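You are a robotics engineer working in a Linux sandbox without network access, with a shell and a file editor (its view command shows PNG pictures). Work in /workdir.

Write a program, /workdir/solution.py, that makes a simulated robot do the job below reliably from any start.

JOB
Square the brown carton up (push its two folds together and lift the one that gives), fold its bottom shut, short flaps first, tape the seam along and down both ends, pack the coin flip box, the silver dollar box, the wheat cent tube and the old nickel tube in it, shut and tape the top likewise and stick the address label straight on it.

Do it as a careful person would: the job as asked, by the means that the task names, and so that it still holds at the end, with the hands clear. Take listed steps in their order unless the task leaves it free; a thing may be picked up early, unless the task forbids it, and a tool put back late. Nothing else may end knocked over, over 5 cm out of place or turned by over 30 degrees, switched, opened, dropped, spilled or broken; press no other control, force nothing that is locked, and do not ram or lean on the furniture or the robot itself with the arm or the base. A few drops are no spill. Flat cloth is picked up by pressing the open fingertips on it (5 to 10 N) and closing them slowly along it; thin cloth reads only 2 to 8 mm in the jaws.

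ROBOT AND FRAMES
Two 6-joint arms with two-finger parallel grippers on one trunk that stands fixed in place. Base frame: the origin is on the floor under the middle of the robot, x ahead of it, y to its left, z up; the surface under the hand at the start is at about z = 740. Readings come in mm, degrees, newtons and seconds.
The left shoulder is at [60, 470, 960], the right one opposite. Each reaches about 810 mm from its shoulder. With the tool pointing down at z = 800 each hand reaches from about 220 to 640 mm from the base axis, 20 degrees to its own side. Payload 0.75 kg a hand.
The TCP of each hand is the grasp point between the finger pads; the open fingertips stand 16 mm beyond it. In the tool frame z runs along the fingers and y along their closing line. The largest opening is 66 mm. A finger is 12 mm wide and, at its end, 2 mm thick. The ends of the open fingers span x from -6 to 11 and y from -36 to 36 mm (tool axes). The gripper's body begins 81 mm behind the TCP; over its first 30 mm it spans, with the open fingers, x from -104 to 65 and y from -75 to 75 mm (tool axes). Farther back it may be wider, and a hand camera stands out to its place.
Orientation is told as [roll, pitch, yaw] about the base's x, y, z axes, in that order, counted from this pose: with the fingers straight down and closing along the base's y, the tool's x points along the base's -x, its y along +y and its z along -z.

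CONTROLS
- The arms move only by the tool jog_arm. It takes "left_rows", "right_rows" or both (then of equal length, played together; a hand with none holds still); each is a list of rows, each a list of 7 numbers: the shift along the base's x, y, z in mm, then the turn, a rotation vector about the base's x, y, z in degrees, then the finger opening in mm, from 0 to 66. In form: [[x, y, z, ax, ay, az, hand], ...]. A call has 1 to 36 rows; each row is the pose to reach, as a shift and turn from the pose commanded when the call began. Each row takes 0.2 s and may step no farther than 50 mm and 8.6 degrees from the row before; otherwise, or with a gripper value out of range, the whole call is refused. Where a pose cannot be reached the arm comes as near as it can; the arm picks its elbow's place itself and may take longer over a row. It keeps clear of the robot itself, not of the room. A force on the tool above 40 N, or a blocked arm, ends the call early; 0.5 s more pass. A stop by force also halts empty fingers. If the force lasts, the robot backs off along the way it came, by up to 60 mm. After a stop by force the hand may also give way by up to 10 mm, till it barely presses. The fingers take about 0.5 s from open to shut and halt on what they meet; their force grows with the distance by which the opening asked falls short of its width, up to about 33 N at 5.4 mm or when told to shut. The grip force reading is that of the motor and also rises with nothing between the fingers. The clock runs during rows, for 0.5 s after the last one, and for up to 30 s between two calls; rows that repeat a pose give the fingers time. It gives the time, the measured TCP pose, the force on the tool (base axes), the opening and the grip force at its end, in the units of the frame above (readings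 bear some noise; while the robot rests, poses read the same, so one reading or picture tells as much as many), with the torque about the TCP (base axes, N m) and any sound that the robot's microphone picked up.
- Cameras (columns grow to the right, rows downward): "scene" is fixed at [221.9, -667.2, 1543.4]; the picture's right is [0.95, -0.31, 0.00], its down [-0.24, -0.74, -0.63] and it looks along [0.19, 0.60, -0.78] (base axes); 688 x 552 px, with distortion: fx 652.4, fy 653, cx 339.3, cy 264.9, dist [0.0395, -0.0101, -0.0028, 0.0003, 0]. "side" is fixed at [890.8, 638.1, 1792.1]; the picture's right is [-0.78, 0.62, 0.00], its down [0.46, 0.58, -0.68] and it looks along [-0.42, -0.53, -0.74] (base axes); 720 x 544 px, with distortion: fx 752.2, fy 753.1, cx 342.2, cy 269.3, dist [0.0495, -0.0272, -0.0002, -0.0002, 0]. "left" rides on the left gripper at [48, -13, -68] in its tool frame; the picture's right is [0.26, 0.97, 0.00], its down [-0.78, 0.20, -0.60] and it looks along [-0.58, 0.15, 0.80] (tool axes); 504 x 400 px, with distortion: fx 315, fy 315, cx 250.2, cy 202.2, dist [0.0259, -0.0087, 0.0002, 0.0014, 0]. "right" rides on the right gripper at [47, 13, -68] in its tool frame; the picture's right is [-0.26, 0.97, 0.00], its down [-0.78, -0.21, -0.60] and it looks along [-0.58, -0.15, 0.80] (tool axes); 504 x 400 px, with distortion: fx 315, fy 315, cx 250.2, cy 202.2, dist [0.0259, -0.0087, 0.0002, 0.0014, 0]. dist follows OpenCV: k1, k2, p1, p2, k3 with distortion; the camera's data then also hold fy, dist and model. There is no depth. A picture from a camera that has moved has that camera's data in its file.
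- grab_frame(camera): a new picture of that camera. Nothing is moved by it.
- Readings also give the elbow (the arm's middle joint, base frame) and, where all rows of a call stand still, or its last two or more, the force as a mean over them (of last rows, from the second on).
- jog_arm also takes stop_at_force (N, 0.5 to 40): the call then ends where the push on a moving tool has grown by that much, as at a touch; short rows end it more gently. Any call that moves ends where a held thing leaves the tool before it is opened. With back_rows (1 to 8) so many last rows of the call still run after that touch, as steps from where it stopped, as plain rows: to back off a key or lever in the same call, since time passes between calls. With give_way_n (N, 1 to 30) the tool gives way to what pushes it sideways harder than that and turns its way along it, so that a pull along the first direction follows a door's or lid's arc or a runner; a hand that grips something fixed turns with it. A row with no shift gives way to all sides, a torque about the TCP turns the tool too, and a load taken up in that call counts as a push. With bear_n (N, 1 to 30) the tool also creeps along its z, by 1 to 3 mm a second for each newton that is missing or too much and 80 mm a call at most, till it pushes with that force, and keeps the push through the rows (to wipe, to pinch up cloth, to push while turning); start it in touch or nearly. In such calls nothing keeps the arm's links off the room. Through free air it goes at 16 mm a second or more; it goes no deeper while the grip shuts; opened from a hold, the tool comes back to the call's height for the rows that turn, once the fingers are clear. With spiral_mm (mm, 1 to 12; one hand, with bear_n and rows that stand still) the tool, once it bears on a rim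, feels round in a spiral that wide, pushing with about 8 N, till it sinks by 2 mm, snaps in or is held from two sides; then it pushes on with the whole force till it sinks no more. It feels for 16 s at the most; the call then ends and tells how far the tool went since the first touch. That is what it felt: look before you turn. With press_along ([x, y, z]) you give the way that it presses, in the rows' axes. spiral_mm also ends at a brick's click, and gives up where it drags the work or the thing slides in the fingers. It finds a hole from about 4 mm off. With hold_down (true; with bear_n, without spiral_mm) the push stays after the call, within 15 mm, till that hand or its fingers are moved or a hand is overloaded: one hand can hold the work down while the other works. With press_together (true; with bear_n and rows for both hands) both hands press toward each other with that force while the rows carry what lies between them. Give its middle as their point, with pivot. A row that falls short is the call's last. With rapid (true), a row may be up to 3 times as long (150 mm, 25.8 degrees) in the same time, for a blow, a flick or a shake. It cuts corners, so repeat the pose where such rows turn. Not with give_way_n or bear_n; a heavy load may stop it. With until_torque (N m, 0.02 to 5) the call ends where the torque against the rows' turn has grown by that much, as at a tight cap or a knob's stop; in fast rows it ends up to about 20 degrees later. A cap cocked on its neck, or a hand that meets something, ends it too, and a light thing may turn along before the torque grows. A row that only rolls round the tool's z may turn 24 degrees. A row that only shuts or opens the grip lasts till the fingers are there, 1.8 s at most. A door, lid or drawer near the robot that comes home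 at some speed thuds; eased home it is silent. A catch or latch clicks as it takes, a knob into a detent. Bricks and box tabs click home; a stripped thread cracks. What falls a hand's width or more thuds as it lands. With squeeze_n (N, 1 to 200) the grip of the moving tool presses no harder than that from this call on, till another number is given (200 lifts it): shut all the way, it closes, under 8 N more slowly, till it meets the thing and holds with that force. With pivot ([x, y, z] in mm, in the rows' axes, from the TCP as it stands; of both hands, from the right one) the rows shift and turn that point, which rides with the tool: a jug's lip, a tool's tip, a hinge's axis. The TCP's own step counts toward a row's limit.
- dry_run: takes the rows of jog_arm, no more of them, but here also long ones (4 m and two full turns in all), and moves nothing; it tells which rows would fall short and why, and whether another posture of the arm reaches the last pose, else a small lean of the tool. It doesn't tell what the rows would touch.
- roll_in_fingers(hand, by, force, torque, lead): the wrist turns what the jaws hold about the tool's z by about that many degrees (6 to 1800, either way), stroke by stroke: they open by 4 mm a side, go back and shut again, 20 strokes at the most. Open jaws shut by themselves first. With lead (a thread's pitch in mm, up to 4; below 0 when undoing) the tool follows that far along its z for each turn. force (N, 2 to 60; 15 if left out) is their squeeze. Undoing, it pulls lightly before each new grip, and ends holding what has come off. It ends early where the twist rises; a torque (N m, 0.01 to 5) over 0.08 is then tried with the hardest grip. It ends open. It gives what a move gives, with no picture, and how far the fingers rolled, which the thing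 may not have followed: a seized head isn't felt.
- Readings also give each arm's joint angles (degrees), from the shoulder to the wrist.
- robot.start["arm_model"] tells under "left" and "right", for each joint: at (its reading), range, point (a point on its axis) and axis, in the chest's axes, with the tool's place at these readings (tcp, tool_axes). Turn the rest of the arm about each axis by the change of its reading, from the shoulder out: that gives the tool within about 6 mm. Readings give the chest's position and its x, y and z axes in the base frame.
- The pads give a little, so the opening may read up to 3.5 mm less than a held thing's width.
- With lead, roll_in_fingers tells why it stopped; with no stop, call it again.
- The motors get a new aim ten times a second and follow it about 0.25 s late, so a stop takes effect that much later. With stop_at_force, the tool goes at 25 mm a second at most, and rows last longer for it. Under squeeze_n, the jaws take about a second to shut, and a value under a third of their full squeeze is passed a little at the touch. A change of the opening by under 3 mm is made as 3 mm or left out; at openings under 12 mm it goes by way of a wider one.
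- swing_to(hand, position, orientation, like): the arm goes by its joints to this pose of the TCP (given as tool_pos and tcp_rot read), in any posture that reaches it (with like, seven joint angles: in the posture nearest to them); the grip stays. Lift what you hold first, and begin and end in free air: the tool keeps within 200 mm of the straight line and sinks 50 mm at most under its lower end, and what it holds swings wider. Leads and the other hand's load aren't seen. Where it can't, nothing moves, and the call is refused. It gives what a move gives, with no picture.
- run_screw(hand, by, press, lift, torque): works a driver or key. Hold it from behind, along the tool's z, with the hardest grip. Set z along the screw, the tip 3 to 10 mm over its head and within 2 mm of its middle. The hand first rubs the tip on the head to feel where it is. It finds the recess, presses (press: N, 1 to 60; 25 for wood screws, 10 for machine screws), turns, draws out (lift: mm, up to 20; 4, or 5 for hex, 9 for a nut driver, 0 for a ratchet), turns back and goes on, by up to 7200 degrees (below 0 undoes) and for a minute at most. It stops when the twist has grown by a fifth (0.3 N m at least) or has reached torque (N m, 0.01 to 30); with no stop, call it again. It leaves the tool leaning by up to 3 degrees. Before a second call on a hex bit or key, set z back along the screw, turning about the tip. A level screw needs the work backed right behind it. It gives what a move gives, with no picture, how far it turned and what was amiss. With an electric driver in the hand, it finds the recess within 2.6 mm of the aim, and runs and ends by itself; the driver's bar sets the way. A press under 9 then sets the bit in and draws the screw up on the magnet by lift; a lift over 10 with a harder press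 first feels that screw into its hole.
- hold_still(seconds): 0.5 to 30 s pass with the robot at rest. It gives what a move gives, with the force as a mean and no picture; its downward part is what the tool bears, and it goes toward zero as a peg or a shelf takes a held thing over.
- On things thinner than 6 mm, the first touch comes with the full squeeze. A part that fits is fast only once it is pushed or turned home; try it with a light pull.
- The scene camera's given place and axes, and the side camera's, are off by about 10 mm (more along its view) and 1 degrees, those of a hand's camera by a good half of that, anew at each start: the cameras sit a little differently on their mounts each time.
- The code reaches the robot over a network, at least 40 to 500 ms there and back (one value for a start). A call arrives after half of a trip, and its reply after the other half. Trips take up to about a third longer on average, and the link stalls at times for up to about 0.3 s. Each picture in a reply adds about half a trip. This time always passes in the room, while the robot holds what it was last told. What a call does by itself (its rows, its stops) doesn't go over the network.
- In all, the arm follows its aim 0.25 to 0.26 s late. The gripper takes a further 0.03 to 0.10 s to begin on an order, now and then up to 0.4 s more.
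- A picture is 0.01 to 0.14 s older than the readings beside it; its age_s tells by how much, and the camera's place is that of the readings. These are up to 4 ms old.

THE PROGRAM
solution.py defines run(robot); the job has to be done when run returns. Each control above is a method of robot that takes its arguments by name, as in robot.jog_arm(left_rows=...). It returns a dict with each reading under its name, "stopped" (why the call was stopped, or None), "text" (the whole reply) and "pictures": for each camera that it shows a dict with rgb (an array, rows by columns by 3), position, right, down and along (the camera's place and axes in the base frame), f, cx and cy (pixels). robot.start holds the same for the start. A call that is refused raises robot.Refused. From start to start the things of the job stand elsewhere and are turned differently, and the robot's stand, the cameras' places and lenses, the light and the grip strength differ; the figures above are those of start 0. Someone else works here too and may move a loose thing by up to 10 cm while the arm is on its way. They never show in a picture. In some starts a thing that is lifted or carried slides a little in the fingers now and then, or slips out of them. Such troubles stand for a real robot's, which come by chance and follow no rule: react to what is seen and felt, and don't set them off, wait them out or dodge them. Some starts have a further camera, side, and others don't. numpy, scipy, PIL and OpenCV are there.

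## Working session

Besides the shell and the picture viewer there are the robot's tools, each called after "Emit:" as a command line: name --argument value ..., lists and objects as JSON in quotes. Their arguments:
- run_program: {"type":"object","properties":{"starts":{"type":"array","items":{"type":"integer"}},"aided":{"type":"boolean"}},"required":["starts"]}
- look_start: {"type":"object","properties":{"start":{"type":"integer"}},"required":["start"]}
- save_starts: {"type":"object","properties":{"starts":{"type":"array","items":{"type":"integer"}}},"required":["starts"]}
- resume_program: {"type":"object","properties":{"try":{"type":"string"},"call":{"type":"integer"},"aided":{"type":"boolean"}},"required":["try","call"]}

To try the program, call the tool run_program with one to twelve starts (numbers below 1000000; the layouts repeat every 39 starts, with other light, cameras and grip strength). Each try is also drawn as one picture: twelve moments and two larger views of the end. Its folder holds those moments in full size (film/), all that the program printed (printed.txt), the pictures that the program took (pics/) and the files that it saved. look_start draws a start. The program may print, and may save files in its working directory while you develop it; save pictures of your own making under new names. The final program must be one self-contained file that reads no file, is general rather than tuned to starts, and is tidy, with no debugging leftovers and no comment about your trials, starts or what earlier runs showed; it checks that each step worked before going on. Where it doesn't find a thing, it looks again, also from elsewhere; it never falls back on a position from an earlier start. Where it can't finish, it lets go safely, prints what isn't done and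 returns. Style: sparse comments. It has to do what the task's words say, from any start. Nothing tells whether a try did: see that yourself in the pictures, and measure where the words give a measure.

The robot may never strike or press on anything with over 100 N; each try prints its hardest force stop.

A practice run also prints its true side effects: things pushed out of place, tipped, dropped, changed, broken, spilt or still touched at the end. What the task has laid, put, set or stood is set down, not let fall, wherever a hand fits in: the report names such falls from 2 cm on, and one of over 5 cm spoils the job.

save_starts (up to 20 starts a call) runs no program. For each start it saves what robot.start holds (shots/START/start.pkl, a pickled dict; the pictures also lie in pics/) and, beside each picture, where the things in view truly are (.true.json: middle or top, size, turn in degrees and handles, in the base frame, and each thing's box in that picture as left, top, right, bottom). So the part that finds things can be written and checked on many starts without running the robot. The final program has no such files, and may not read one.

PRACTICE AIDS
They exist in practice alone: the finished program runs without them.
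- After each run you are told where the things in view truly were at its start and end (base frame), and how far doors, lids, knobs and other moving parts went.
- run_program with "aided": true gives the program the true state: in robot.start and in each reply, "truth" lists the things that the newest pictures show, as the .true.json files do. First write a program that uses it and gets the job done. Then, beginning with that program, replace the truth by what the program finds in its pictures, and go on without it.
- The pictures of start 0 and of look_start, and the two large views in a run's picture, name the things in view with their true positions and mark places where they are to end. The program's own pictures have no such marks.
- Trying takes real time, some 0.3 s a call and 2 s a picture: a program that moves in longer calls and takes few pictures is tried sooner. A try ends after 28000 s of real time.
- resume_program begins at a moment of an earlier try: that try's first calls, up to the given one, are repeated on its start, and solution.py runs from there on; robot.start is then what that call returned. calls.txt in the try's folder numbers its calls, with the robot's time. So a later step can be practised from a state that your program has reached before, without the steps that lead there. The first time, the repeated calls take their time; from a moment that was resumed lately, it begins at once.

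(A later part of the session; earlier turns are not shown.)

```bash
cd /workdir && cat src/g_job.py
```

```text
# ---------------------------------------------------------------- the job

class Job(Finder):
    def __init__(self, robot):
        super().__init__(robot)
        self.place = self.gun_home = None
        self.taken = {}  # for each arm: what it holds, the way to put that back, and its weight
        self.style = None  # of the left hand's grasp on a good
        self.twist = 0  # of the label in the fingers
        self.doubts = []

    def approach(self, arm, way):
        """Goes through free air to a pose, and has its opening on arrival."""
        self.travel(arm, way)
        self.move(arm, way._replace(push=NONE))

    def lift(self, *arms, by=80):
        self.move_both({arm: [shifted(arm.way, by * Z, push=NONE)] for arm in arms})

    def back_off(self, *arms):
        """Takes the hands off whatever they touch, and brings the commands back in step with the arms."""
        for arm in arms or self.arms:
            if arm.idle:
                continue
            with suppress(Failed):
                if not len(arm.held):
                    self.grip(arm, max(arm.width, min(OPEN, arm.opening + 14)), squeeze_n=200)
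            for away in (60 * Z - 30 * arm.way.R[:, 2], 50 * Z, -40 * arm.way.R[:, 2]):
                with suppress(Failed):
                    self.move(arm, shifted(arm.way, away, push=NONE))
                    break
            with suppress(Failed):
                self.swing(arm, arm.goal)
            arm.idle = not len(arm.held)
        for arm in arms or self.arms:
            with suppress(Failed):
                if arm.idle and not len(arm.held):
                    self.park(arm)
                    self.grip(arm, OPEN)
                    arm.idle = True

    def attempt(self, step, *arguments, tries=3, arms=(), then=None):
        """Tries a step until it comes off; after a failure the arms back off, and then something else may be done."""
        for count in range(1, tries + 1):
            try:
                if count > 1 and then:
                    then()
                return step(*arguments)
            except Failed as trouble:
                say('  TROUBLE', step.__name__, trouble)
                if count == tries:
                    raise
                self.back_off(*arms)

    def hold(self, arm, name, way, balls, weight):
        arm.held, arm.grasped = balls, arm.opening
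        self.taken[arm] = name, way, weight
        self.things.pop(name, None)

    def set_down(self, arm, pose=None, way=None):
        """Sets what a hand holds down with a pose, or where it was taken from."""
        name, back, weight = self.taken[arm]
        if name == 'gun':
            return self.lay_gun()
        way = way or back
        self.travel(arm, shifted(way, 90 * Z))
        self.move(arm, shifted(way, 22 * Z, width=0, push=weight), rest=0)
        self.move(arm, shifted(way, Z, width=0), step=8, rest=2)
        arm.held = NOTHING
        if name in self.places:
            self.put(name, self.places[name] if pose is None else pose)
        self.grip(arm, way.width)
        self.lift(arm, by=95)

    def let_go(self):
        self.back_off()
        for arm in self.arms:
            with suppress(Failed):
                if len(arm.held):
                    self.set_down(arm)
                self.park(arm)

    def pinch(self, arm, ways, least=1.2, most=6):
        self.approach(arm, ways[0])
        if ways[1:-1]:
            self.move(arm, *ways[1:-1])
        self.settle(arm)
        self.move(arm, ways[-1], step=15)
        if not least < self.grip(arm, 0) < most:
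            self.move(arm, *ways[::-1])
            raise Failed('the flap is not between the fingers')

    # ------------------------------------------------------------ squaring

    def slide_sheet(self):
        """Draws the flat carton under the right fingertips to where both hands reach its folds."""
        for _ in range(4):
            pose = self.places['carton']
            shift = level(self.squaring_place(pose, self.place)[0] - pose)
            if not shift.any():
                return
            point = level(pose, TABLE + 12) + 50 * heading(pose[2])
            ways = dragging_ways(point, shift, azimuth_of(point - self.right.shoulder), 8)
            self.approach(self.right, ways[0])
            if self.sleeve[3]:
                self.move(self.right, *ways[1:], step=12)
                self.sleeve[:2] += shift[:2]
                self.see_carton()
                continue
            if self.still_there('carton', self.right):
                self.move(self.right, *ways[1:], step=12)
                self.locate('carton')
            self.note_flat()

    def beside_folds(self, lean, up, press=0):
        pose = self.places['carton']
        return {arm: [touch(level(pose, TABLE + up) + out * heading(pose[2]), R, 0, -press * Z, leading_tip(R))]
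                for arm, out, R in ((self.left, -195, leaning(*lean)), (self.right, 199, leaning(pose[2] + 180, 20)))}

    def buckle(self, lean, up):
        """Pushes the folds together, the right fingertip so far up; tells where the crease is that the right fold rose about."""
        left, right, pose = self.left, self.right, self.places['carton']
        a = heading(pose[2])
        self.move_both(self.beside_folds(lean, 4), step=8)
        self.move_both(self.beside_folds(lean, 3, 6), rest=2)
        z0 = right.tip[2]
        fold = level(pose, right.tip[2] + up) + 185 * a
        self.move(right, *[touch(fold + out * a + over * Z, right.way.R, 0, -push * a)
                           for out, over, push in ((12, 2, 0), (4, 0, 0), (-12, 0, 2))], step=5)
        say('  buckle', np.round(vec(*lean) - (pose[2], 0, 0)), up, 'real %.1f' % (right.tip[2] - z0), end=' ')
        crease = right.tip - 150 * a - 5 * Z
        runs = opening_ways(left.way.p + left.way.R @ leading_tip(left.way.R), crease, pose[2], lean)
        self.move_both({arm: run[:6] for arm, run in zip(self.arms, runs)}, step=10)
        say('  opened', right.tip - crease, left.tip - (left.way.p + left.way.R @ leading_tip(left.way.R)))
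        if norm(right.pose[0] - right.way.p) < 20:
            return crease
        self.move_both({left: [runs[0][0]._replace(push=-8 * Z)], right: [shifted(runs[1][0], 3 * Z, push=-2 * a)]}, step=12)

    def open_sheet(self):
        """Pushes the two folds together until the right one rises, and lifts that one on."""
        if self.sleeve[3] < 25:
            self.slide_sheet()
        lean = self.squaring(self.places['carton'])[0]
        for arm, ways in self.beside_folds(lean, 90).items():
            self.approach(arm, ways[0])
        if not self.sleeve[3]:
            self.expect('carton', *self.arms)
        self.move_both(self.beside_folds(lean, 20))
        for up in (4, 3, 5):
            crease = self.buckle(lean, up)
            if crease is not None:
                break
        else:
            raise Failed('neither fold gives')
        azimuth = self.places['carton'][2]
        runs = opening_ways(self.left.tip, crease, azimuth, lean)
        self.move_both({arm: run[6:14] for arm, run in zip(self.arms, runs)}, step=12, rest=5)
        self.move_both({arm: run[14:] for arm, run in zip(self.arms, runs)}, step=12)
        self.sleeve = np.r_[(crease - 110 * heading(azimuth))[:2], azimuth, 90]
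        self.see_carton()

    def carry_by_flap(self, reach, carry):
        self.park(self.left)
        self.pinch(self.right, reach)
        self.move(self.right, *carry[:-1], step=15, turn=4)
        self.move(self.right, carry[-1], step=8)
        self.grip(self.right, 40)
        self.lift(self.right)

    def stand_up(self):
        box = upright_flaps(self.place, UPSIDE_DOWN)
        self.carry_by_flap(*standing_ways(self.sleeve, box, self.standing_up(self.sleeve, self.place)[0]))
        self.see_box(box.sheared(180 - self.sleeve[3]))

    def square_up(self):
        def go_on():
            if not self.box and self.sleeve[3] < 70:
                self.open_sheet()
                if self.sleeve[3] < 70:
                    raise Failed('the carton does not stay square')
            if not self.box:
                self.stand_up()

        self.place = self.work_place()[0]
        self.note_flat()
        self.attempt(go_on, tries=7, then=lambda: self.see_carton(stands=self.sleeve[3] >= 70))

    # ------------------------------------------------------------ closing

    def carry_box(self, ways, *arguments):
        """Clasps the carton where it stands, and ends those ways at the work place."""
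        runs = self.clasping(ways(self.box, *arguments), ways(upright_flaps(self.place, self.box.height), *arguments))
        for arm, run in runs.items():
            self.approach(arm, run[0])
        self.move_both({arm: run[1:2] for arm, run in runs.items()})
        self.move_both({arm: run[2:] for arm, run in runs.items()}, step=9)
        self.move_both({arm: [arm.way._replace(width=OPEN)] for arm in self.arms}, rest=2)

    def shift_box(self):
        """Brings the carton back to the work place if it stands too far from it; one with no flap down cannot be clasped."""
        if not self.out_of_place():
            return
        if self.box.height > UPRIGHT and max(self.box.pose[4:]) < 42:
            self.carry_by_flap(*self.lifting(self.box, self.place))
        else:
            self.carry_box(sliding_ways)
        self.see_box(Box(np.r_[self.place, self.box.pose[3:]], self.box.height))

    def drag_box(self):
        """Draws the taped carton back to the work place under the right fingertips, if it stands far from it."""
        for _ in range(3):
            shift = level(self.place - self.box.pose[:3])
            if norm(shift) < 30:
                return
            point = self.box.at(0, 0, 2) - 25 * unit(shift)
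            ways = dragging_ways(point, shift, azimuth_of(point - self.right.shoulder), 14)
            self.approach(self.right, ways[0])
            self.move(self.right, *ways[1:], step=12)
            self.see_box(Box(self.box.pose + np.r_[shift, [0] * 5], self.box.height), taped=True)

    def bent(self, flap, angle):
        """The carton as it should be with one flap at a new angle."""
        pose = self.box.pose.copy()
        pose[4 + ('left', 'right', 'near', 'far').index(flap)] = angle
        return Box(pose, self.box.height)

    def fold_short_flap(self, name):
        """A skewed carton would jam the flap, so the left hand first holds it while the right one sets it square."""
        left, right, box = self.left, self.right, self.box
        skewed = name == 'right' and box.height > UPRIGHT and abs(box.shear - 90) > 3.5
        hold = [shifted(way, 10 * Z) for way in near_flap_ways(box)[0]]
        if skewed:
            self.pinch(left, hold)
        self.pinch(right, short_fold_ways(box, getattr(box, name))[0])
        if skewed:
            self.box = box = box.sheared(90)
            self.move(right, short_fold_ways(box, box.right)[0][1]._replace(width=0), step=6, turn=3)
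            self.move(left, hold[1], hold[1], *hold[::-1])
        self.move(right, *short_fold_ways(box, getattr(box, name))[1], step=12)
        self.see_box(self.bent(name, 70))

    def crease_short_flap(self, name):
        straddle, squeeze, release = crease_ways(self.box, getattr(self.box, name))
        self.approach(self.right, straddle[0])
        self.move(self.right, *straddle[1:], step=15)
        with suppress(Failed):
            self.move(self.right, *squeeze, rest=20, squeeze_n=12)
        self.move(self.right, *release, step=15, squeeze_n=200)
        self.see_box(self.bent(name, 90))

    def out_of_place(self):
        off = self.box.pose[:3] - self.place
        planned = min(self.closing_eases(upright_flaps(self.place, self.box.height)))
        return norm(off * (1, 1, 2)) > 10 and min(self.closing_eases(self.box)) < min(0.3, planned - 0.1)

    def shut_short_flaps(self):
        for _ in range(7):
            self.shift_box()
            name = 'right' if self.box.right.angle < max(42, self.box.left.angle) else 'left'
            angle = getattr(self.box, name).angle
            if angle > 74:
                return
            (self.fold_short_flap if angle < 42 else self.crease_short_flap)(name)
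        if min(self.box.pose[4:6]) < 45:
            raise Failed('the short flaps do not stay down')

    def shut_long_flaps(self):
        """Ends with the left hand holding both long flaps down."""
        self.shift_box()
        left, right, box = self.left, self.right, self.box
        pinch, bend, meet, release, press = near_flap_ways(box)
        self.park(right)
        self.pinch(left, pinch)
        self.move(left, *bend, rest=2)
        self.approach(right, meet[0])
        self.move(right, *meet[1:], rest=2)
        self.move(left, *release)
        self.move(right, *press, rest=2)
        pinch, bend = far_flap_ways(box)
        self.pinch(left, pinch)
        self.move(left, *bend, rest=2)
        self.lift(right, by=100)
        self.grip(right, OPEN)
        self.see_box(shut(box), [right])
        if min(self.box.pose[6:]) < 72:
            raise Failed('a long flap stands open')

    def hold_seam(self):
        self.shift_box()
        hold = far_flap_ways(self.box)[1][-1]
        self.approach(self.left, shifted(hold, 70 * Z))
        self.move(self.left, shifted(hold, 10 * Z, push=NONE), hold, step=15, rest=2)

    def look_again(self):
        self.see_box(self.box)

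    # ------------------------------------------------------------ taping

    def take_gun(self):
        right, face = self.right, self.places['gun'][3]
        carry = CARRIES[face]
        self.approach(right, shifted(self.gun_ways(self.places['gun'], carry)[0], 130 * Z))
        moved = not self.still_there('gun', right)
        if self.gun_home is None or moved and 'gun' not in self.fallen:
            self.gun_home = self.places['gun']
        if moved:
            raise Failed('the tape gun has been moved')
        way, lifting = self.gun_ways(self.places['gun'], carry)
        self.move(right, shifted(way, 50 * Z), way, rest=2)
        self.settle(right)
        if abs(self.grip(right, 0, squeeze_n=11) - 22.5) > 4:
            self.move(right, way, shifted(way, 130 * Z), squeeze_n=200)
            raise Failed('the tape gun is not between the fingers')
        self.hold(right, 'gun', way, gun_balls(gun_grip(vec(carry.along, carry.dip))) * (1, face, 1, 1), GUN_WEIGHT)
        self.move(right, *lifting[:-1], step=12, rest=2)
        self.grip(right, 0, squeeze_n=carry.squeeze)
        self.move(right, lifting[-1]._replace(push=GUN_WEIGHT), step=15, rest=0)
        self.travel(right, carry.posture)

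    def lay_gun(self):
        right, carry = self.right, CARRIES[self.places['gun'][3]]
        way, lifting = self.gun_ways(self.gun_home, carry, carry.turn)
        self.travel(right, carry.posture)
        self.travel(right, lifting[-1])
        self.move(right, *lifting[-2::-1], step=15, rest=2)
        right.held = NOTHING
        self.put('gun', self.gun_home)
        self.move(right, way, way, way, shifted(way, 130 * Z), rest=2, squeeze_n=200)

    def put_gun_back(self):
        """Lays the gun where it belongs, from the hand or from wherever it has fallen."""
        right, home = self.right, self.gun_home
        if 'gun' not in self.things and not len(right.held):
            self.fallen.add('gun')
            self.places['gun'] = np.r_[right.pose[0][:2], home[2:]]
            self.locate('gun')
        for _ in range(3):
            if len(right.held):
                self.lay_gun()
                self.still_there('gun', right)
            off = self.places['gun'] - home
            if norm(off[:2]) < 25 and abs(wrap(off[2])) < 18 and not off[3]:
                return self.fallen.discard('gun')
            self.fallen.add('gun')
            self.take_gun()
        self.lay_gun()

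    def run_tape(self, grip, first_strip):
        """Tells whether the strip was heard to run unbroken from end to end."""
        def roll(ways, feeling=NONE):
            """Later ways are shifted by as much as the roller, at the end of these, is off along the way that it feels."""
            self.move(right, *[shifted(way, shift) for way in ways], step=6, turn=3, rest=3)
            (p, R), roller = right.pose, (ROLLER - grip.p) @ grip.R
            say('  heard', self.heard.count('rip'), self.heard.count('snap'), (p + R @ roller - right.way.p - right.way.R @ roller) @ about(2, box.azimuth), end=' ')
            shift[:] += np.clip((p + R @ roller - right.way.p - right.way.R @ roller) @ feeling, -10, 10) * feeling

        left, right, box, shift = self.left, self.right, self.box, np.zeros(3)
        start, press, climb, first, second, down, cut, away = self.taping(box, grip)
        self.move(right, *start, rest=2)
        self.heard = ''
        roll(press, box.along)
        roll(climb, Z)
        roll(first)
        if first_strip and self.heard.count('rip') < 3:
            raise Failed('the tape does not take')
        self.move(left, *self.side_hold(box, left.way), step=12, rest=2)
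        shift[:2] = 0
        roll(second, box.along)
        roll(down)
        unbroken = 'snap' not in self.heard
        roll(cut)
        self.move(right, *away, step=18)
        return unbroken

    def present_gun(self):
        """Fetches the gun to the right end of the seam, and tells how it sits in the hand."""
        if 'gun' not in self.things or self.places['gun'][3] < 0:
            self.put_gun_back()
        self.take_gun()
        self.approach(self.right, tape_ways(self.box, DIPPED)[0][0])
        found = self.see_gun()
        if found.match < 22 or not (-25 < found.pose[0] < 12 and abs(found.pose[1] - GUN_DIP) < 12):
            raise Failed('the tape gun sits askew in the fingers')
        return gun_grip(found.pose)

    def tape(self, first_strip):
        """Lays a strip over the seam that the left hand holds, and tells whether it ran unbroken."""
        left, right = self.arms
        grip = self.attempt(self.present_gun, tries=6, arms=[right])
        try:
            unbroken = self.run_tape(grip, first_strip)
        except Failed as trouble:
            say('  TROUBLE', trouble)
            unbroken = False
            self.back_off(right)
        self.move(left, left.way._replace(push=NONE), shifted(left.way, 60 * Z + 20 * self.box.along, width=OPEN, push=NONE))
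        left.idle = True
        self.attempt(self.put_gun_back, tries=5, arms=[right])
        return unbroken

    def close(self):
        """Shuts the flaps and tapes them, over again where the tape has gaps."""
        self.attempt(self.shut_short_flaps, tries=4, then=self.look_again)
        held = False
        for _ in range(5):
            self.attempt(self.hold_seam if held else self.shut_long_flaps, tries=4, then=self.look_again)
            unbroken = self.tape(not held)
            shares = self.tape_shares() if held or self.heard.count('rip') >= 3 else (0, 0, 0)
            if (unbroken or held) and min(shares) > 0.7 and shares[1] > 0.9:
                return
            if shares[1] <= 0.5:
                self.see_box(shut(self.box))
            held = min(self.box.pose[6:]) > 72
        if not held:
            raise Failed('the tape does not hold the flaps')
        self.doubts.append('the tape may have gaps')

    def flip(self):
        if self.quarters == 2:
            return
        if self.quarters == 0:
            self.drag_box()
        self.carry_box(flip_ways, self.quarters)
        self.see_roll()
        if self.quarters != 2:
            raise Failed('the carton has not turned over')

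    def turn_over(self):
        self.attempt(self.flip, tries=5, then=self.see_roll)

    # ------------------------------------------------------------ packing

    def take_good(self, arm, name, style):
        def grasp(up=0):
            pose = self.places[name]
            turn = wrap(pose[2] - azimuth, 90 if abs(pose[4] - pose[5]) < 3 else 180)
            return shifted(good_grasp(pose, azimuth + turn, *style), up * Z)

        azimuth = self.grasp(arm, name, self.places[name], style)[0]
        self.approach(arm, hovering(grasp()))
        self.expect(name, arm)
        self.move(arm, grasp(60), grasp(34), step=15, rest=2)
        self.expect(name, arm)
        pose, way = self.places[name], grasp()
        self.move(arm, grasp(34), grasp(34), way, step=8, rest=2)
        self.settle(arm)
        if abs(self.grip(arm, 0) - pose[5] + 1) > 3.5:
            self.move(arm, way, grasp(60), hovering(way), rest=2)
            self.fallen.add(name)
            self.expect(name, arm)
            raise Failed(f'the {name} is not between the fingers')
        middle = level(pose, pose[3] + pose[6] / 2)
        self.hold(arm, name, way, np.array([np.r_[(middle + s * heading(pose[2]) - way.p) @ way.R, pose[5] * 0.6]
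                                            for s in (pose[4] - pose[5]) * vec(-.5, 0, .5)]), Z)
        self.move(arm, shifted(way, 90 * Z, width=0, push=Z))

    def hand_over(self, name):
        """The left hand sets a good down where the right one reaches it."""
        left = self.left
        if not len(left.held):
            self.take_good(left, name, self.style)
        pose = self.handover_place(name, self.style)[0]
        self.set_down(left, pose, good_grasp(pose, self.grasp(left, name, pose, self.style)[0], *self.style))
        left.idle = True

    def over_carton(self, way):
        return shifted(way, (TABLE + 225 - way.p[2]) * Z)

    def lower_in(self, name, along, base):
        right, size = self.right, self.places[name][4:]
        way = packing_way(self.box, size, along, base)
        self.travel(right, self.over_carton(way), rest=1)
        self.check_box()
        self.move(right, self.over_carton(way), shifted(way, 30 * Z))
        self.move(right, way, step=10, rest=2)
        right.held = NOTHING
        self.grip(right, min(OPEN, size[1] + 9))
        self.move(right, self.over_carton(way)._replace(width=None, push=NONE), rest=2)

    def strayed(self, name):
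        """Whether a good that has left the hand lies outside the carton."""
        if self.seen_inside(name):
            return False
        self.fallen.add(name)
        try:
            self.locate(name)
        except Failed:
            self.doubts.append(f'the {name} is not to be seen in the carton')
            return False
        if not self.behind_carton(*[level(self.places[name], TABLE + up) for up in (20, 200)]):
            return True
        del self.things[name]
        return False

    def pack_good(self, name, along, base):
        left, right = self.arms
        if name not in self.things and not len(left.held) and not len(right.held) and not self.strayed(name):
            return
        try:
            if not len(right.held):
                if not len(left.held):
                    self.style = self.fetching(name)
                if self.style:
                    right.idle = True
                    self.hand_over(name)
                self.take_good(right, name, PACKING_STYLE)
            self.lower_in(name, along, base)
        except Slipped:
            self.places[name][:2] = (left if right.idle else right).pose[0][:2]
            raise
        if not self.seen_inside(name):
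            raise Failed(f'the {name} is not seen in the carton')

    def make_ready(self):
        self.look_again()
        if self.out_of_place():
            for arm in self.arms:
                if len(arm.held):
                    self.set_down(arm)
            self.shift_box()

    def pack(self):
        self.attempt(self.shift_box, then=self.look_again)
        for name, along, under in PACKING:
            self.attempt(self.pack_good, name, along, self.places[under][6] if under else 0, tries=7, then=self.make_ready)
        self.grip(self.right, OPEN)
        self.see_box(self.box)

    # ------------------------------------------------------------ labelling

    def take_label(self):
        left, self.twist = self.left, self.peeling()
        self.approach(left, peeling_ways(self.places['feeder'], self.twist)[0][0])
        self.expect('feeder', left)
        _, reach, pinch, peel = peeling_ways(self.places['feeder'], self.twist)
        self.move(left, *reach, step=12, rest=2)
        self.move(left, *pinch, rest=3)
        self.move(left, *peel, step=6, rest=3)
        if self.label_on_feeder():
            raise Failed('the label has stayed on the feeder')
        self.hold(left, 'label', reach[-1], np.array([(0, -30, 55, 40)]), NONE)

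    def dab(self, alongs, across):
        self.approach(self.right, shifted(dab_ways(self.box, alongs[0], across)[0], 50 * Z))
        for along in alongs:
            ways = dab_ways(self.box, along, across)
            self.move(self.right, *ways, step=15, rest=2)
            self.move(self.right, ways[0], rest=0)
        self.lift(self.right)

    def lay_label(self):
        """The left hand lays the label down, and lets go of it once the right one holds its far end."""
        if not len(self.left.held):
            return
        self.drag_box()
        left, right, box = self.left, self.right, self.box
        ways = labelling_ways(box, self.labelling(box, self.twist)[0], self.twist)
        self.park(right)
        self.travel(left, ways[0], rest=3)
        self.check_box(right, taped=True)
        self.move(left, *ways[1:5], step=5, rest=2)
        left.held = NOTHING
        dab = dab_ways(box, -38, LABEL_ACROSS)
        self.approach(right, shifted(dab[0], 80 * Z))
        self.move(right, *dab, step=12, rest=2)
        self.move(left, ways[5], rest=2)
        self.move(left, *ways[6:], step=6)
        self.move(right, dab[0])

    def label(self):
        self.park(self.right)
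        self.attempt(self.take_label, tries=4, arms=[self.left])
        self.attempt(self.lay_label, then=lambda: self.see_box(self.box, [self.right], taped=True))
        place = vec(0, LABEL_ACROSS, 0)
        for alongs in ((-15, 8, 28, 48), (-48, -24, 0, 24, 48)):
            self.park(self.left)
            self.attempt(self.dab, place[0] + vec(*alongs), place[1])
            self.move_both({arm: [arm.way._replace(width=OPEN)] for arm in self.arms})
            seen = self.see_label()
            if seen is not None and norm(seen[:2] - place[:2]) < 12:
                break
            place = place if seen is None else seen
        if seen is None or abs(seen[2]) > 8:
            raise Failed('the label does not lie flat and straight on the carton')

    def steps(self):
        return [('finding the things', self.survey), ('squaring the carton up', self.square_up),
                ('shutting and taping the bottom', self.close), ('turning the carton over', self.turn_over),
                ('packing the goods', self.pack), ('shutting and taping the top', self.close),
                ('sticking the label on', self.label), ('clearing the hands', self.park)]


def run(robot):
    job = Job(robot)
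    steps = job.steps()
    for i, (_, step) in enumerate(steps):
        try:
            step()
        except Failed as trouble:
            job.let_go()
            print(f'Stopped, as {trouble}. Not done:', ', '.join(words for words, _ in steps[i:]))
            break
    for doubt in job.doubts:
        print(f'Not confirmed: {doubt}')
```

```bash
cd /workdir && cat runs/118_start200/out.txt | cut -c1-200 | head -60; cat src/f_job.py
```

```text
#48 table edge [269.7  -1.2  -0.2] m29 err  
#48 leaflet [ 693.3 -188.2    2. ] m40 err [-7.7 -1.8  0. ] 
#48 carton [ 458.6 -207.5  -94.4] m11 err [-7.2  0.3 -0.4] 
#48 gun [ 386.3 -485.8   -6.9    1. ] m32 err [-4.7 -0.8  1.1] 
#48 feeder [564.1 163.7   4.6] m29 err [-5.9 -1.3 -0.4] 
#48 board [423.2 175.2  91.7] m20 err [-4.8 -0.8 -0.3] 
#48 coin flip box [468.6 115.5  91.9 747.8  70.   54.   40. ] m28 err [-5.4 -0.5 -0.1 -0.2] 
#48 silver dollar box [376.7 111.2  91.2 747.9  54.   54.   26. ] m25 err [-5.3 -1.8 -0.8 -0.1] 
#48 wheat cent tube [239.9 358.7  88.1 744.6  85.   28.   28. ] m11 err [-186.1  100.7   86.1   -3.4] MISSED
#48 old nickel tube [421.9 197.4   1.  747.3  85.   28.   28. ] m19 err [-6.1 -0.6 -1.  -0.7] 
#54 wheat cent tube [ 239.  -106.6  137.3  747.9   85.    28.    28. ] m12 err [-187.  -364.6  -44.7   -0.1] MISSED
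#60 wheat cent tube [ 232.3 -100.2  137.4  743.1   85.    28.    28. ] m10 err [-193.7 -358.2  -44.6   -4.9] MISSED
#66 wheat cent tube [ 237.5 -105.5  137.5  744.1   85.    28.    28. ] m8 err [-188.5 -363.5  -44.5   -3.9] MISSED
Traceback (most recent call last):
  File "/workdir/dev/dev.py", line 80, in go
    t0=time.time(); step(); s.save(str(i)); say(f'== {i} {step.__name__} done, real {time.time()-t0:.0f}')
                    ~~~~^^
  File "/workdir/dev/sol.py", line 1609, in survey
    self.locate(name, near=False)
    ~~~~~~~~~~~^^^^^^^^^^^^^^^^^^
  File "/workdir/dev/sol.py", line 1688, in locate
    raise Failed(f'the {name} is not to be seen')
sol.Failed: the wheat cent tube is not to be seen

doubts [] times {'swing_to': [2.0, 2.0, 2.0, 0.0], 'jog_arm': [27.0, 91.0, 143.0, 84.0], 'grab_frame': [37.0, 30.0, 0.0, 0.0]}
# ---------------------------------------------------------------- finding things

SURVEY = {
    'left': ((-43, -27, 137, -70, 31, 95), (-20, 28, 82, -64, 74, 41), (-2, 30, 80, -59, 74, 63),
             (-4, 18, 71, -65, 62, -85), (-7, -21, 107, -46, 89, -43), (-58, 17, 93, 68, 52, -57),
             (-61, -3, 121, 37, 72, -8), (-58, 5, 89, 50, 60, 118), (-55, 7, 92, 45, 29, 127)),
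    'right': ((47, 20, 85, -39, 86, 30), (61, 18, 78, -37, 96, 37), (0, 20, 66, 35, 87, 52),
              (-14, -15, 105, 0, 100, 0), (27, 14, 90, -29, 25, -85), (-3, 28, 81, 67, 90, -40),
              (-28, -6, 120, 25, 100, -33), (3, -33, 142, 61, 46, -101))}

# A thing's shape, the lowest and highest x, y and azimuth to try, the steps between, the least match, and its size
# (for the gun: 1 as it should lie, -1 overturned).
Sought = namedtuple('Sought', 'shape low high step least size', defaults=[()])
SOUGHT = {'table edge': Sought(lying(TABLE_EDGE), (100, 0, -8), (400, 0, 8), (4, 1, .5), 15),
          'leaflet': Sought(lying(LEAFLET), (480, -520, -40), (860, 150, 40), (12, 16, 4), 20),
          'carton': Sought(lying(FLAT), (280, -460, -140), (660, 60, -40), (10, 10, 4), 7),
          'gun': Sought(lying(GUN, 769), (180, -820, -70), (660, -250, 100), (14, 14, 10), 15, [1]),
          'feeder': Sought(lying(FEEDER), (400, -120, -70), (780, 420, 70), (10, 10, 10), 15),
          'board': Sought(lying(BOARD), (230, -80, 0), (600, 460, 172), (14, 14, 8), 10)}
FALLEN = {name: [Sought(lying(part), (180, -330, 0, 745), (640, 500, 340, 745), (12, 12, 20, 4), 14, size)
                 for size, part in faces(*GOODS[name])] for name in GOODS}
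SOUGHT.update({name: ways[0]._replace(low=(180, -180, 0, 745), high=(640, 500, 160, 745)) for name, ways in FALLEN.items()})
FALLEN['gun'] = [SOUGHT['gun']._replace(shape=shape, low=(180, -820, -180), high=(720, -100, 170), size=[face])
                 for shape, face in ((lying(GUN, 769), 1), (lying(overturned_gun(), 765), -1))]


class Finder(Planner):
    def __init__(self, robot):
        super().__init__(robot)
        self.fixed_cameras = [name for name in robot.start['pictures'] if name not in ('left', 'right')]
        self.fixes, self.woods, self.excuses = {}, {}, {}
        self.fallen = set()
        self.sleeve = self.box = None
        self.quarters = 0  # turns that the carton has made since its bottom was taped

    def picture(self, name):
        return self.corrected(View(name, self.call('grab_frame', camera=name)['pictures'][name], self))

    def corrected(self, view):
        view.eye, view.axes = view.placed(self.fixes.get(view.name, np.zeros(12)))
        view.wood = self.woods.get(view.name, view.wood)
        return view

    def pictures(self, *arms):
        return [self.picture(name) for name in [arm.name for arm in arms] + self.fixed_cameras]

    def survey(self):
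        """Shows the table to the cameras from many sides, calibrates arms and cameras by it and finds the things."""
        self.things['unseen'] = [block(vec(600, 0, TABLE), 0, (800, 1800, 100))]
        self.put('leaflet', vec(560, -200, 0))
        self.things['leaflet'] = [b._replace(half=b.half + 240 * Y) for b in self.things['leaflet']]
        for arm in self.arms:
            self.swing(arm, arm.goal + vec(0, -2, 1, 0, 0, 0))
        self.park()
        views = self.pictures(*self.arms)
        for arm in self.arms:
            for posture in SURVEY[arm.name]:
                self.travel(arm, vec(*posture), rest=2)
                views.append(self.picture(arm.name))
            views += self.pictures()
            self.park(arm)
        tracks = feature_tracks(views)
        self.calibrate(views, tracks)
        tops = []
        for name, height in (('feeder', 815), ('coin flip box', 788), ('silver dollar box', 774)):
            found = self.seek(name, views)
            tops += [level(found.pose, height)] * int(found.match > SOUGHT[name].least)
        self.calibrate(views, tracks, tops)
        for arm in self.arms:
            arm.offset = self.fixes[arm.name][:6]
            arm.goal = arm.goal + arm.offset
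        missing = [name for name in SOUGHT if not self.recognise(name, views)]
        for name in missing:
            self.locate(name, near=False)
        del self.things['unseen']

    def calibrate(self, views, tracks, tops=()):
        self.fixes = calibrate(views, tracks, tops)
        if 'left' not in self.fixes or 'right' not in self.fixes:
            raise Failed('a hand camera could not be calibrated')
        table = lattice(range(350, 600, 10), range(-600, 300, 10), [TABLE])
        for name in {view.name for view in views}:
            own = [self.corrected(view) for view in views if view.name == name]
            self.woods[name] = np.median(np.vstack([v.rgb[v.pixels(table)][v.clear[v.pixels(table)] > 0] for v in own]), 0)
        for view in views:
            self.corrected(view).cache = {key: view.cache[key] for key in view.cache if not isinstance(key, tuple)}

    def behind_carton(self, point, eye):
        return self.gaps(np.linspace(point, eye, 50), [name for name in self.things if name != 'carton']).min() < 0

    def seek(self, name, views, reach=None):
        found = []
        if reach and name in GOODS:
            views = [view for view in views if not self.behind_carton(level(self.places[name], TABLE + 25), view.eye)]
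        for shape, low, high, step, _, size in FALLEN[name] if name in self.fallen else [SOUGHT[name]]:
            low, high, step = np.array([low, high, step], float)
            grids = [(low, high, step)]
            if reach:
                last = self.places[name][:len(step)]
                low[:2], high[:2] = last[:2] - reach, last[:2] + reach
                grids.append((last - step, last + step, step / 3))
            best = max((search(views, shape, lattice(*map(np.arange, low, high + step / 2, step)), 0.6 * step)
                        for low, high, step in grids), key=lambda f: f.score)
            found.append(best._replace(pose=np.r_[best.pose, size]))
        return max(found, key=lambda f: f.match)

    def recognise(self, name, views, reach=None):
        found = self.seek(name, views, reach)
        if found.match < SOUGHT[name].least or name in GOODS and not shows(views, name, top_of(found.pose)):
            return False
        self.put(name, found.pose)
        return True

    def view_from(self, arm, target, turn=0, distance=380, dip=52):
        """A picture of a point by a hand's camera, from the side of its own shoulder or turned from there."""
        facing = azimuth_of(target - arm.shoulder) + turn

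        def way(choice):
            return looking(arm, target, distance + choice[2], facing + choice[0], choice[1])

        def parts(choice):
            yield self.ease(arm, [way(choice)], ignore=(), fingers=True, held=arm.held)
            yield self.room(arm, arm.solve(*way(choice)[:2])[None], arm.width)[0] / 30 if slack(arm.solve(*way(choice)[:2])) > 0 else -1

        choice, ease = cheapest(lattice(range(-40, 41, 10), dip + vec(-17, -7, 3, 13), (0, 60, 120)), parts,
                                lambda c: abs(c[0]) / 100 + abs(c[1] - dip) / 100 + c[2] / 400)
        if ease <= 0:
            return []
        if abs(arm.solve(*way(choice)[:2]) - arm.goal).max() > 12 or not arm.idle:
            arm.width = arm.width if len(arm.held) else OPEN
            self.travel(arm, way(choice), rest=2)
        arm.idle = True
        return [self.picture(arm.name)]

    def looks(self, target, arms, distance=380, right_turn=0):
        """Views of a point, more and from further sides each time that they are asked for."""
        views = []
        for turns, farther in (((-22, 22), 0), ((50, -50), 100), ((0, 75), 200)):
            for arm in arms:
                for turn in turns[len(arms) - 1:]:
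                    views += self.view_from(arm, target, turn * arm.side + right_turn * (arm is self.right),
                                            distance + farther + 150 * (arm is not arms[-1]))
            views += self.pictures()
            yield views

    def locate(self, name, near=True):
        sought = SOUGHT[name]
        target = level(self.places[name] if near else np.mean([sought.low, sought.high], 0), TABLE + 20)
        arm = self.left if target[1] > 0 else self.right
        for i, views in enumerate(self.looks(target, [arm], 420)):
            if self.recognise(name, views, 130 if near and i == 0 else None):
                return self.places[name]
        raise Failed(f'the {name} is not to be seen')

    def unmoved(self, name, before):
        off = self.places[name] - before
        return norm(off[:2]) < 12 and abs(wrap(off[2], 90 if name in GOODS else 360)) < 8 and not off[len(SOUGHT[name].step):].any()

    def still_there(self, name, *arms):
        """Looks from where the hands are, and tells whether a thing lies where it was seen last.

        If not, it is sought from elsewhere; found unmoved, it need not show in the next two such looks."""
        before, excuses = self.places[name], self.excuses.pop(name, 0)
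        if (self.recognise(name, self.pictures(*arms), 130) or excuses) and self.unmoved(name, before):
            self.excuses[name] = max(0, excuses - 1)
            return True
        self.put(name, before)
        self.locate(name)
        self.excuses[name] = 2 * self.unmoved(name, before)
        return False

    def expect(self, name, *arms):
        if not self.still_there(name, *arms):
            raise Failed(f'the {name} has been moved')

    def see_carton(self, stands=False):
        """Finds the carton as it lies, flat or opened, and tells instead whether it stands, if that may be."""
        middle = level(self.sleeve, TABLE + 75)
        self.things['carton'] = [block(level(middle, TABLE), self.sleeve[2], (330, 250, 160))]
        if stands:
            self.things['carton'].append(block(level(self.place, TABLE), 0, (330, 330, 250)))
        for i, views in enumerate(self.looks(middle, self.arms, 430)):
            shifts = np.arange(-50 - 50 * i, 51 + 50 * i, 10)
            found = search(views, sleeve, self.sleeve * (1, 1, 1, 0) + lattice(
                shifts, shifts, range(-12 - 8 * i, 13 + 8 * i, 4), range(2, 125, 6)), (6, 6, 2.5, 4))
            upright = stands and fit_box(views, upright_flaps(self.place, UPSIDE_DOWN), 140, False)
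            if upright and upright.match > max(found.match, LEAST_MATCH):
                self.note_box(upright.pose, UPSIDE_DOWN)
                return
            if found.pose[3] < 6 and self.recognise('carton', views):
                return self.note_flat()
            if found.match > LEAST_MATCH:
                x, y, azimuth, shear = self.sleeve = found.pose
                centre = vec(x, y, TABLE) + 75 * cos(shear) * heading(azimuth)
                self.places['carton'] = np.r_[(vec(x, y, 0) + 75 * heading(azimuth))[:2], azimuth]
                self.things['carton'] = [block(centre, azimuth, (224 + 150 * abs(cos(shear)), 246, 4 + 150 * sin(shear)))]
                return
        raise Failed('the carton is not to be seen')

    def note_flat(self):
        pose = self.places['carton']
        self.sleeve = np.r_[(level(pose) - 75 * heading(pose[2]))[:2], pose[2], 0]

    def note_box(self, pose, height):
        self.box = Box(pose, height)
        self.things['carton'] = [self.box.block]

    def see_gun(self):
        """How the gun sits in the right hand, as the left hand on the seam sees it."""
        found = search([self.picture('left')], held_gun(*self.right.pose), lattice(range(-35, 26, 5), range(10, 76, 2)), (3, 1.2))
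        say('  gun in hand', found.pose, found.match)
        return found

    def see_box(self, expected, arms=None, taped=False):
        """The standing carton, sought round the place where it should be and with the flaps that it should have."""
        self.things['carton'] = [expected.block]
        for i, views in enumerate(self.looks(expected.at(0, 0, -10), arms or self.arms, right_turn=62 * taped)):
            for reach in (40, 130)[i > 0:]:
                found = fit_box(views, expected, reach, taped)
                if found.match > LEAST_MATCH + 3 * (reach == 40) - i:
                    self.note_box(found.pose, expected.height)
                    return views
        raise Failed('the carton is not to be seen')

    def see_roll(self):
        """Finds the carton with its bottom taped, on whichever side it rests."""
        middle = level(self.box.rim, TABLE + 100)
        self.things['carton'] = [block(level(middle, TABLE), self.box.azimuth, (250, 250, 175))]
        grid = self.box.pose[:3] + lattice(range(-130, 131, 10), range(-130, 131, 10), range(-40, 41, 5))
        for views in self.looks(middle, self.arms, 420):
            found = [search(views, rolled(quarters), grid, (6, 6, 3), keep=2) for quarters in range(4)]
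            second, best = np.argsort([f.score for f in found])[-2:]
            if found[best].match > 11 and found[best].score > 1.4 * found[second].score:
                self.quarters, box = best, upright_flaps(found[best].pose, UPRIGHT)
                if best == 2:
                    return self.note_box(fit_box(views, box, 10, False).pose, UPRIGHT)
                return self.note_box(shut(box).pose, UPSIDE_DOWN)
        raise Failed('the carton is not to be seen')

    def check_box(self, *arms, taped=False):
        """Raises if the cameras, from where they are, see the carton elsewhere than before."""
        found = fit_box(self.pictures(*arms), self.box, 120, taped)
        say('  check box', found.pose, found.match)
        if found.match > LEAST_MATCH and norm((found.pose - self.box.pose)[:3] * (1, 1, 2)) > 12:
            self.note_box(found.pose, self.box.height)
            raise Failed('the carton has been moved')

    def tape_shares(self):
        """Looks at the shut carton, and tells how much of the right end, the seam and the left end is taped."""
        views = self.see_box(shut(self.box), taped=True)
        box, shares = self.box, []
        for points, normal, arm in (([box.at(-112, 0, -d) for d in (12, 17, 22, 27)], -box.along, self.right),
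                                    ([box.at(a, 0, 2) for a in range(-100, 101, 10)], Z, None),
                                    ([box.at(112, 0, -d) for d in (12, 17, 22, 27)], box.along, self.left)):
            tint = tape_tint(views, box, np.array(points), normal)
            if arm and np.isnan(tint).any():
                turn = np.clip(wrap(azimuth_of(-normal) - azimuth_of(points[0] - arm.shoulder)), -70, 70)
                tint = tape_tint(views + self.view_from(arm, points[0], turn, 270, 40), box, np.array(points), normal)
            say('  tape', (100 * tint).round())
            shares.append(np.mean(~(tint < 0.09)))
        return shares

    def seen_inside(self, name):
        """Whether the right hand, from above the open carton, sees a good's colour in it."""
        views = self.view_from(self.right, self.box.at(0, 0, -90), dip=80)
        for view in views:
            view.wood = 0.6 * view.wood
        return shows(views, name, self.box.rim + lattice(range(-66, 67, 3), range(-99, 100, 3), [0]) @ about(2, self.box.azimuth - 90).T)

    def label_on_feeder(self):
        """One clear view of the bare feeder settles it, since the lifted label may cover the feeder in others."""
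        pose = self.places['feeder']
        spots = level(pose, TABLE + 75) + lattice(range(-14, 51, 4), range(-30, 31, 4), [0]) @ about(2, pose[2]).T
        white = np.array([view.colour('white', 1)[view.pixels(spots)] for view in self.pictures(self.left)])
        say('  label on feeder', (white > 25).mean(1).round(2), (white < -10).mean(1).round(2))
        return (white > 25).mean(1).max() > 0.3 > (white < -10).mean(1).max()

    def see_label(self):
        """Where the label lies on the carton (along, across and turn), or None unless it lies flat."""
        views, box = self.see_box(self.box, taped=True), self.box
        found = search(views, lying(LABEL, box.height + 3), np.r_[box.pose[:3]] + lattice(
            range(-70, 71, 7), range(-70, 71, 7), range(-40, 41, 8)), (4, 4, 4))
        off = level(found.pose - box.pose[:3])
        say('  label', off @ box.along, off @ box.across, found.pose[2] - box.azimuth, found.match)
        return vec(off @ box.along, off @ box.across, found.pose[2] - box.azimuth) if found.match > 35 else None


LEAST_MATCH = 13


def top_of(pose):
    """Points all over the top of a good."""
    x, y, z = pose[4:]
    return level(pose, pose[3]) + lattice(np.arange(-x / 2, x / 2, 3), np.arange(-y / 2, y / 2, 3), [z]) @ about(2, pose[2]).T


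def shows(views, name, points):
    """Whether a good's own colour is seen at some of these points."""
    say('  shows', name, [np.sum(view.colour(GOODS[name][0], 1)[view.pixels(points)] > 25) for view in views]) if len(views) == 1 else 0
    return any(np.sum(view.colour(GOODS[name][0], 1)[view.pixels(points)] > 25) >= 6 for view in views)


def fit_box(views, expected, reach, taped):
    shape, loose = standing(expected.height, taped), vec(1, 1, 1, 1, *[not taped] * 4)
    shifts = np.arange(-reach, reach + 1, 10)
    shears = (-10, 0, 10) if expected.height > UPRIGHT and not taped else [0]
    grid = expected.pose + lattice(shifts, shifts, shifts / 2, shears, *[[0]] * 4)
    pose = search(views, shape, grid, vec(6, 6, 3, 3, 4, 4, 4, 4) * loose, keep=2).pose
    for i in () if taped else range(4, 8):
        angles = np.arange(-12, 160 if i < 6 else 100, 3)
        scan = np.tile(pose, (len(angles), 1))
        scan[:, i] = angles
        surprise = np.minimum(1, ((angles - expected.pose[i]) / 25) ** 2)
        pose = scan[(scores(views, shape, scan, 2) - 600 * surprise).argmax()]
    return search(views, shape, pose[None], vec(2, 2, 1, 1.5, 2, 2, 2, 2) * loose, keep=1)


def tape_tint(views, box, points, normal):
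    """How much the carton's colour at points of the seam differs from that beside them; nan where unseen."""
    tint = np.full(len(points), np.nan)
    for view in views:
        rows, columns = view.pixels(points[:, None] + vec(-14, -8, 8, 14, -44, -38, 38, 44)[:, None] * box.across)
        colour = np.log(cv2.GaussianBlur(view.rgb, (0, 0), 0.8)[rows, columns] + 10.0)
        seen = view.clear[rows, columns].all(1) & (unit(view.eye - points) @ normal > 0.3)
        change = np.median(colour[:, :4], 1) - np.median(colour[:, 4:], 1)
        tint = np.fmax(tint, np.where(seen & (change[:, 0] > -0.3), norm(change), np.nan))
    return tint
```

```bash
cd /workdir && cat runs/118_start197/out.txt | cut -c1-220 | head -50; echo; cat runs/118_start181/out.txt | cut -c1-220 | tail -60
```

```text
#48 table edge [221.8   0.1  -0. ] m61 err  
#48 leaflet [ 636.5 -289.7   -4.8] m49 err [-4.9 -0.9  0.2] 
#48 carton [ 426.7 -283.6  -91.6] m20 err [-3.7 -0.6  0.4] 
#48 gun [ 348.3 -584.8   17.1    1. ] m43 err [-2.7  1.2  1.1] 
#48 feeder [539.2  26.4  14.6] m45 err [-3.8 -0.6 -0.4] 
#48 board [383.2  79.1  93.1] m39 err [-3.8 -0.9  0.1] 
#48 coin flip box [336.7 138.8  93.2 747.5  70.   54.   40. ] m47 err [-3.3 -0.2  0.2 -0.5] 
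#48 silver dollar box [428.2 143.4  93.5 746.7  54.   54.   26. ] m43 err [-2.8 -0.6  0.5 -1.3] 
#48 wheat cent tube [387.6  -2.    3.1 747.6  85.   28.   28. ] m25 err [-3.4 -0.   0.1 -0.4] 
#48 old nickel tube [384.2  57.8   3.3 748.4  85.   28.   28. ] m33 err [-3.8 -0.2  0.3  0.4] 
SAVED 0 call 48 t 86.5 == 0 survey done, real 511
#53 carton [ 428.  -283.4  -92. ] m21 err [-2.4 -0.4  0. ] 
#60 carton [ 401.4 -252.9  -92.1] m19 err [-5.   1.  -0.1] 
#65 carton [ 402.2 -253.4  -92.3] m21 err [-4.1  0.6 -0.3] 
#72 carton [ 390.3 -252.7  -92.5] m21 err [-4.8  0.1  0.5] 
#80 carton [ 390.3 -251.4  -92.6] m19 err [-4.8  1.5  0.4] 
  buckle [15. 18. 42.] 4 real 4.2   opened [ -2.1 -85.1 124. ] [-0.3 -0.7  0.7]
#94 sleeve [ 395.5 -168.9  -91.7   81.4] true m17 ([399.0, -170.0, 742.0], -92.0, 0) 99.7 80.3 80.3
#99 TEXT right hand out of reach, approached as far as the arm can: row 4 (row 4: the arm would meet the robot's body; short by 9.0 mm and 5.0 degrees)
  TROUBLE go_on the arm fell short of its way
#117 carton [345.2 -69.2 -89.5] m6 err [-103.6  296.9  -46.5] MISSED
#121 carton [345.3 -67.3 -89.3] m5 err [-103.5  298.9  -46.3] MISSED
#121 sleeve [ 395.5 -168.9  -91.7   81.4] true m5 ([394.0, -315.0, 742.0], -43.0, 0) 102.2 77.8 77.8
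  TROUBLE go_on the carton is not to be seen
#137 carton [345.2 -67.4 -89.3] m5 err [-103.6  298.8  -46.3] MISSED
#141 carton [424.3 -66.  -86.4] m3 err [-24.6 300.2 -43.4] MISSED
#141 sleeve [ 395.5 -168.9  -91.7   81.4] true m3 ([394.0, -315.0, 742.0], -43.0, 0) 102.2 77.8 77.8
  TROUBLE go_on the carton is not to be seen
#157 carton [345.8 -67.8 -89.5] m5 err [-103.   298.4  -46.5] MISSED
#161 carton [346.8 -74.8 -87.5] m5 err [-102.   291.3  -44.5] MISSED
#161 sleeve [ 395.5 -168.9  -91.7   81.4] true m5 ([394.0, -315.0, 742.0], -43.0, 0) 102.2 77.8 77.8
  TROUBLE go_on the carton is not to be seen
#177 carton [345.7 -67.1 -89.6] m5 err [-103.1  299.1  -46.6] MISSED
#181 carton [345.1 -69.7 -88.9] m5 err [-103.8  296.5  -45.9] MISSED
#181 sleeve [ 395.5 -168.9  -91.7   81.4] true m5 ([394.0, -315.0, 742.0], -43.0, 0) 102.2 77.8 77.8
  TROUBLE go_on the carton is not to be seen
#197 carton [344.9 -67.4 -89.4] m5 err [-103.9  298.7  -46.4] MISSED
#201 carton [345.6 -69.2 -88. ] m5 err [-103.3  296.9  -45. ] MISSED
#201 sleeve [ 395.5 -168.9  -91.7   81.4] true m5 ([394.0, -315.0, 742.0], -43.0, 0) 102.2 77.8 77.8
  TROUBLE go_on the carton is not to be seen
#217 carton [345.5 -66.8 -89.5] m5 err [-103.4  299.3  -46.5] MISSED
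#221 carton [424.2 -66.6 -86.6] m3 err [-24.6 299.5 -43.6] MISSED
#221 sleeve [ 395.5 -168.9  -91.7   81.4] true m3 ([394.0, -315.0, 742.0], -43.0, 0) 102.2 77.8 77.8
  TROUBLE go_on the carton is not to be seen
f.sleeve[3] >= 70))
    ~~~~~~~~~~~~^^^^^^^^^^^^^^^^^^^^^^^^^^^^^^^^^^^^^^^^^^^^^^^^^^^^^^^^^^^^^^^^^^^^^^^^^^^
  File "/workdir/dev/sol.py", line 1911, in attempt
    then()
    ~~~~^^
  File "/workdir/dev/sol.py", line 2050, in <lambda>

#373 coin flip box [397.7 112.6  56.5 747.2  70.   54.   40. ] m40 err [ 4.7 -3.4 -0.5 -0.8] 
#377 coin flip box [397.1 112.8  56.3 747.3  70.   54.   40. ] m34 err [ 4.1 -3.2 -0.7 -0.7] 
  grip l 52.6 31.4N #392 coin flip box [390.8  95.   60.2 749.4  70.   54.   40. ] m42 err [ 4.8 -4.  -0.8  1.4] 
#396 coin flip box [390.4  94.8  60.5 750.5  70.   54.   40. ] m33 err [ 4.4 -4.2 -0.5  2.5] 
  grip r 52.3 31.6N   check box [ 384.5 -189.   122.9   90.8   -0.7    0.8    0.3   -3.5] 23.693266
  shows coin flip box [np.int64(309)]
#414 silver dollar box [305.3  89.5 101.4 748.9  54.   54.   26. ] m45 err [ 3.3 -1.5 -0.6  0.9] 
#418 silver dollar box [305.4  89.  100.9 750.   54.   54.   26. ] m43 err [ 3.4 -2.  -1.1  2. ] 
  grip r 53.0 32.2N   check box [ 382.9 -188.   122.7   91.1    0.9   -2.3    1.7   -3.5] 23.262377
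  shows silver dollar box [np.int64(234)]
#439 box [ 381.8 -189.1  121.2   88.5   -0.4   -3.7    1.    -5.9] m23 true l0(-5,-2,0) r0(-1,-8,0) n1(-1,-3,0) f-1(-5,-7,0)
SAVED 4 call 439 t 915.8 == 4 pack done, real 354
#451 box [ 382.  -189.4  121.4   89.2   -1.6   58.6    2.5   -5.7] m24 true l0(-6,-3,0) r61(-3,-6,0) n1(-2,-3,0) f-1(-7,-6,0)
#464 box [ 382.1 -190.1  121.3   88.4   58.9   58.2    2.5   -5.7] m27 true l61(-6,-2,0) r61(-2,-7,0) n1(-3,-3,0) f-1(-6,-6,0)
#474 box [ 382.7 -193.3  121.2   87.7   59.3   81.4    2.7   -5.6] m28 true l61(-6,-2,0) r83(-2,-7,0) n1(-4,-3,0) f-1(-5,-6,0)
#484 box [ 381.1 -190.1  120.9   88.4   79.9   81.8    2.7   -5.6] m27 true l83(-7,-2,0) r83(-2,-7,0) n1(-4,-2,0) f-1(-6,-7,0)
#496 Fr30 #497 Fr29 #498 Fr29 #499 Fr29 #502 Fl32 #503 Fl31 #504 Fl31 #506 Fl30 #509 box [ 384.5 -192.7  122.1   91.3   84.    83.9   87.    84.1] m26 true l95(-9,-4,0) r95(-5,-7,0) n91(-4,-3,0) f91(-10,-7,0)
#510 Fl29 #511 Fl30 #514 gun [ 274.9 -575.3    7.1    1. ] m41 err [-2.1 -3.3  0.1] 
#515 Fl30   grip r 22.3 9.1N #517 Fl29 #518 Fl30   grip r 21.7 30.8N #519 Fl29 #521 Fl29   gun in hand [-1.  44.2] 33.288136
   true gun tilt (82, 0)
SAVED t523 call 523 t 1089.8 
#525 Fl29   heard 1 0 [-3.4  1.2 -2.8]   heard 3 0 [ 3.4 -2.1  2.8]   heard 7 0 [3.4 0.9 0. ] #528 Fl32 #529 STOP stopped in row 35 (left hand): the force on the tool passed its limit at 40 N (the readings are from after
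  TROUBLE the load has slipped out of the fingers
#542 gun [ 512.7 -375.7 -174.1   -1. ] m4 err [ 186.7 -418.7  -59.1] MISSED
#548 gun [ 571.  -304.6 -156.1   -1. ] m6 err [ 245.  -347.6  -41.1] MISSED
#555 gun [ 570.6 -305.4 -155.7   -1. ] m6 err [ 244.6 -348.4  -40.7] MISSED
  TROUBLE put_gun_back the gun is not to be seen
#563 gun [ 522.9 -374.7 -173.8   -1. ] m5 err [ 196.9 -417.7  -58.8] MISSED
#569 gun [ 568.1 -307.3 -156.2   -1. ] m6 err [ 242.1 -350.3  -41.2] MISSED
#576 gun [ 569.2 -306.9 -156.    -1. ] m6 err [ 243.2 -349.9  -41. ] MISSED
  TROUBLE put_gun_back the gun is not to be seen
#584 gun [ 516.9 -375.2 -174.2   -1. ] m4 err [ 190.9 -418.2  -59.2] MISSED
#590 gun [ 568.9 -306.9 -155.7   -1. ] m6 err [ 242.9 -349.9  -40.7] MISSED
#597 gun [ 568.9 -306.9 -155.7   -1. ] m5 err [ 242.9 -349.9  -40.7] MISSED
  TROUBLE put_gun_back the gun is not to be seen
#605 gun [ 514.  -376.2 -174.4   -1. ] m4 err [ 188.  -419.2  -59.4] MISSED
#611 gun [ 565.8 -308.  -155.7   -1. ] m6 err [ 239.8 -351.   -40.7] MISSED
#618 gun [ 570.5 -306.2 -156.2   -1. ] m6 err [ 244.5 -349.2  -41.2] MISSED
  TROUBLE put_gun_back the gun is not to be seen
#626 gun [ 514.2 -376.7 -174.3   -1. ] m4 err [ 188.2 -419.7  -59.3] MISSED
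#632 gun [ 569.1 -306.2 -156.    -1. ] m6 err [ 243.1 -349.2  -41. ] MISSED
#639 gun [ 568.6 -306.3 -155.9   -1. ] m6 err [ 242.6 -349.3  -40.9] MISSED
  TROUBLE put_gun_back the gun is not to be seen
ime.time(); step(); s.save(str(i)); say(f'== {i} {step.__name__} done, real {time.time()-t0:.0f}')
                    ~~~~^^
  File "/workdir/dev/sol.py", line 2271, in close
    unbroken = self.tape(not held)
  File "/workdir/dev/sol.py", line 2262, in tape
    self.attempt(self.put_gun_back, tries=5, arms=[right])
    ~~~~~~~~~~~~^^^^^^^^^^^^^^^^^^^^^^^^^^^^^^^^^^^^^^^^^^
  File "/workdir/dev/sol.py", line 1912, in attempt
    return step(*arguments)
  File "/workdir/dev/sol.py", line 2200, in put_gun_back
    self.locate('gun')
    ~~~~~~~~~~~^^^^^^^
  File "/workdir/dev/sol.py", line 1688, in locate
    raise Failed(f'the {name} is not to be seen')
sol.Failed: the gun is not to be seen

doubts [] times {'swing_to': [8.0, 6.0, 7.0, 0.0], 'jog_arm': [389.0, 1124.0, 1445.0, 898.0], 'grab_frame': [242.0, 177.0, 0.0, 0.0]}
```

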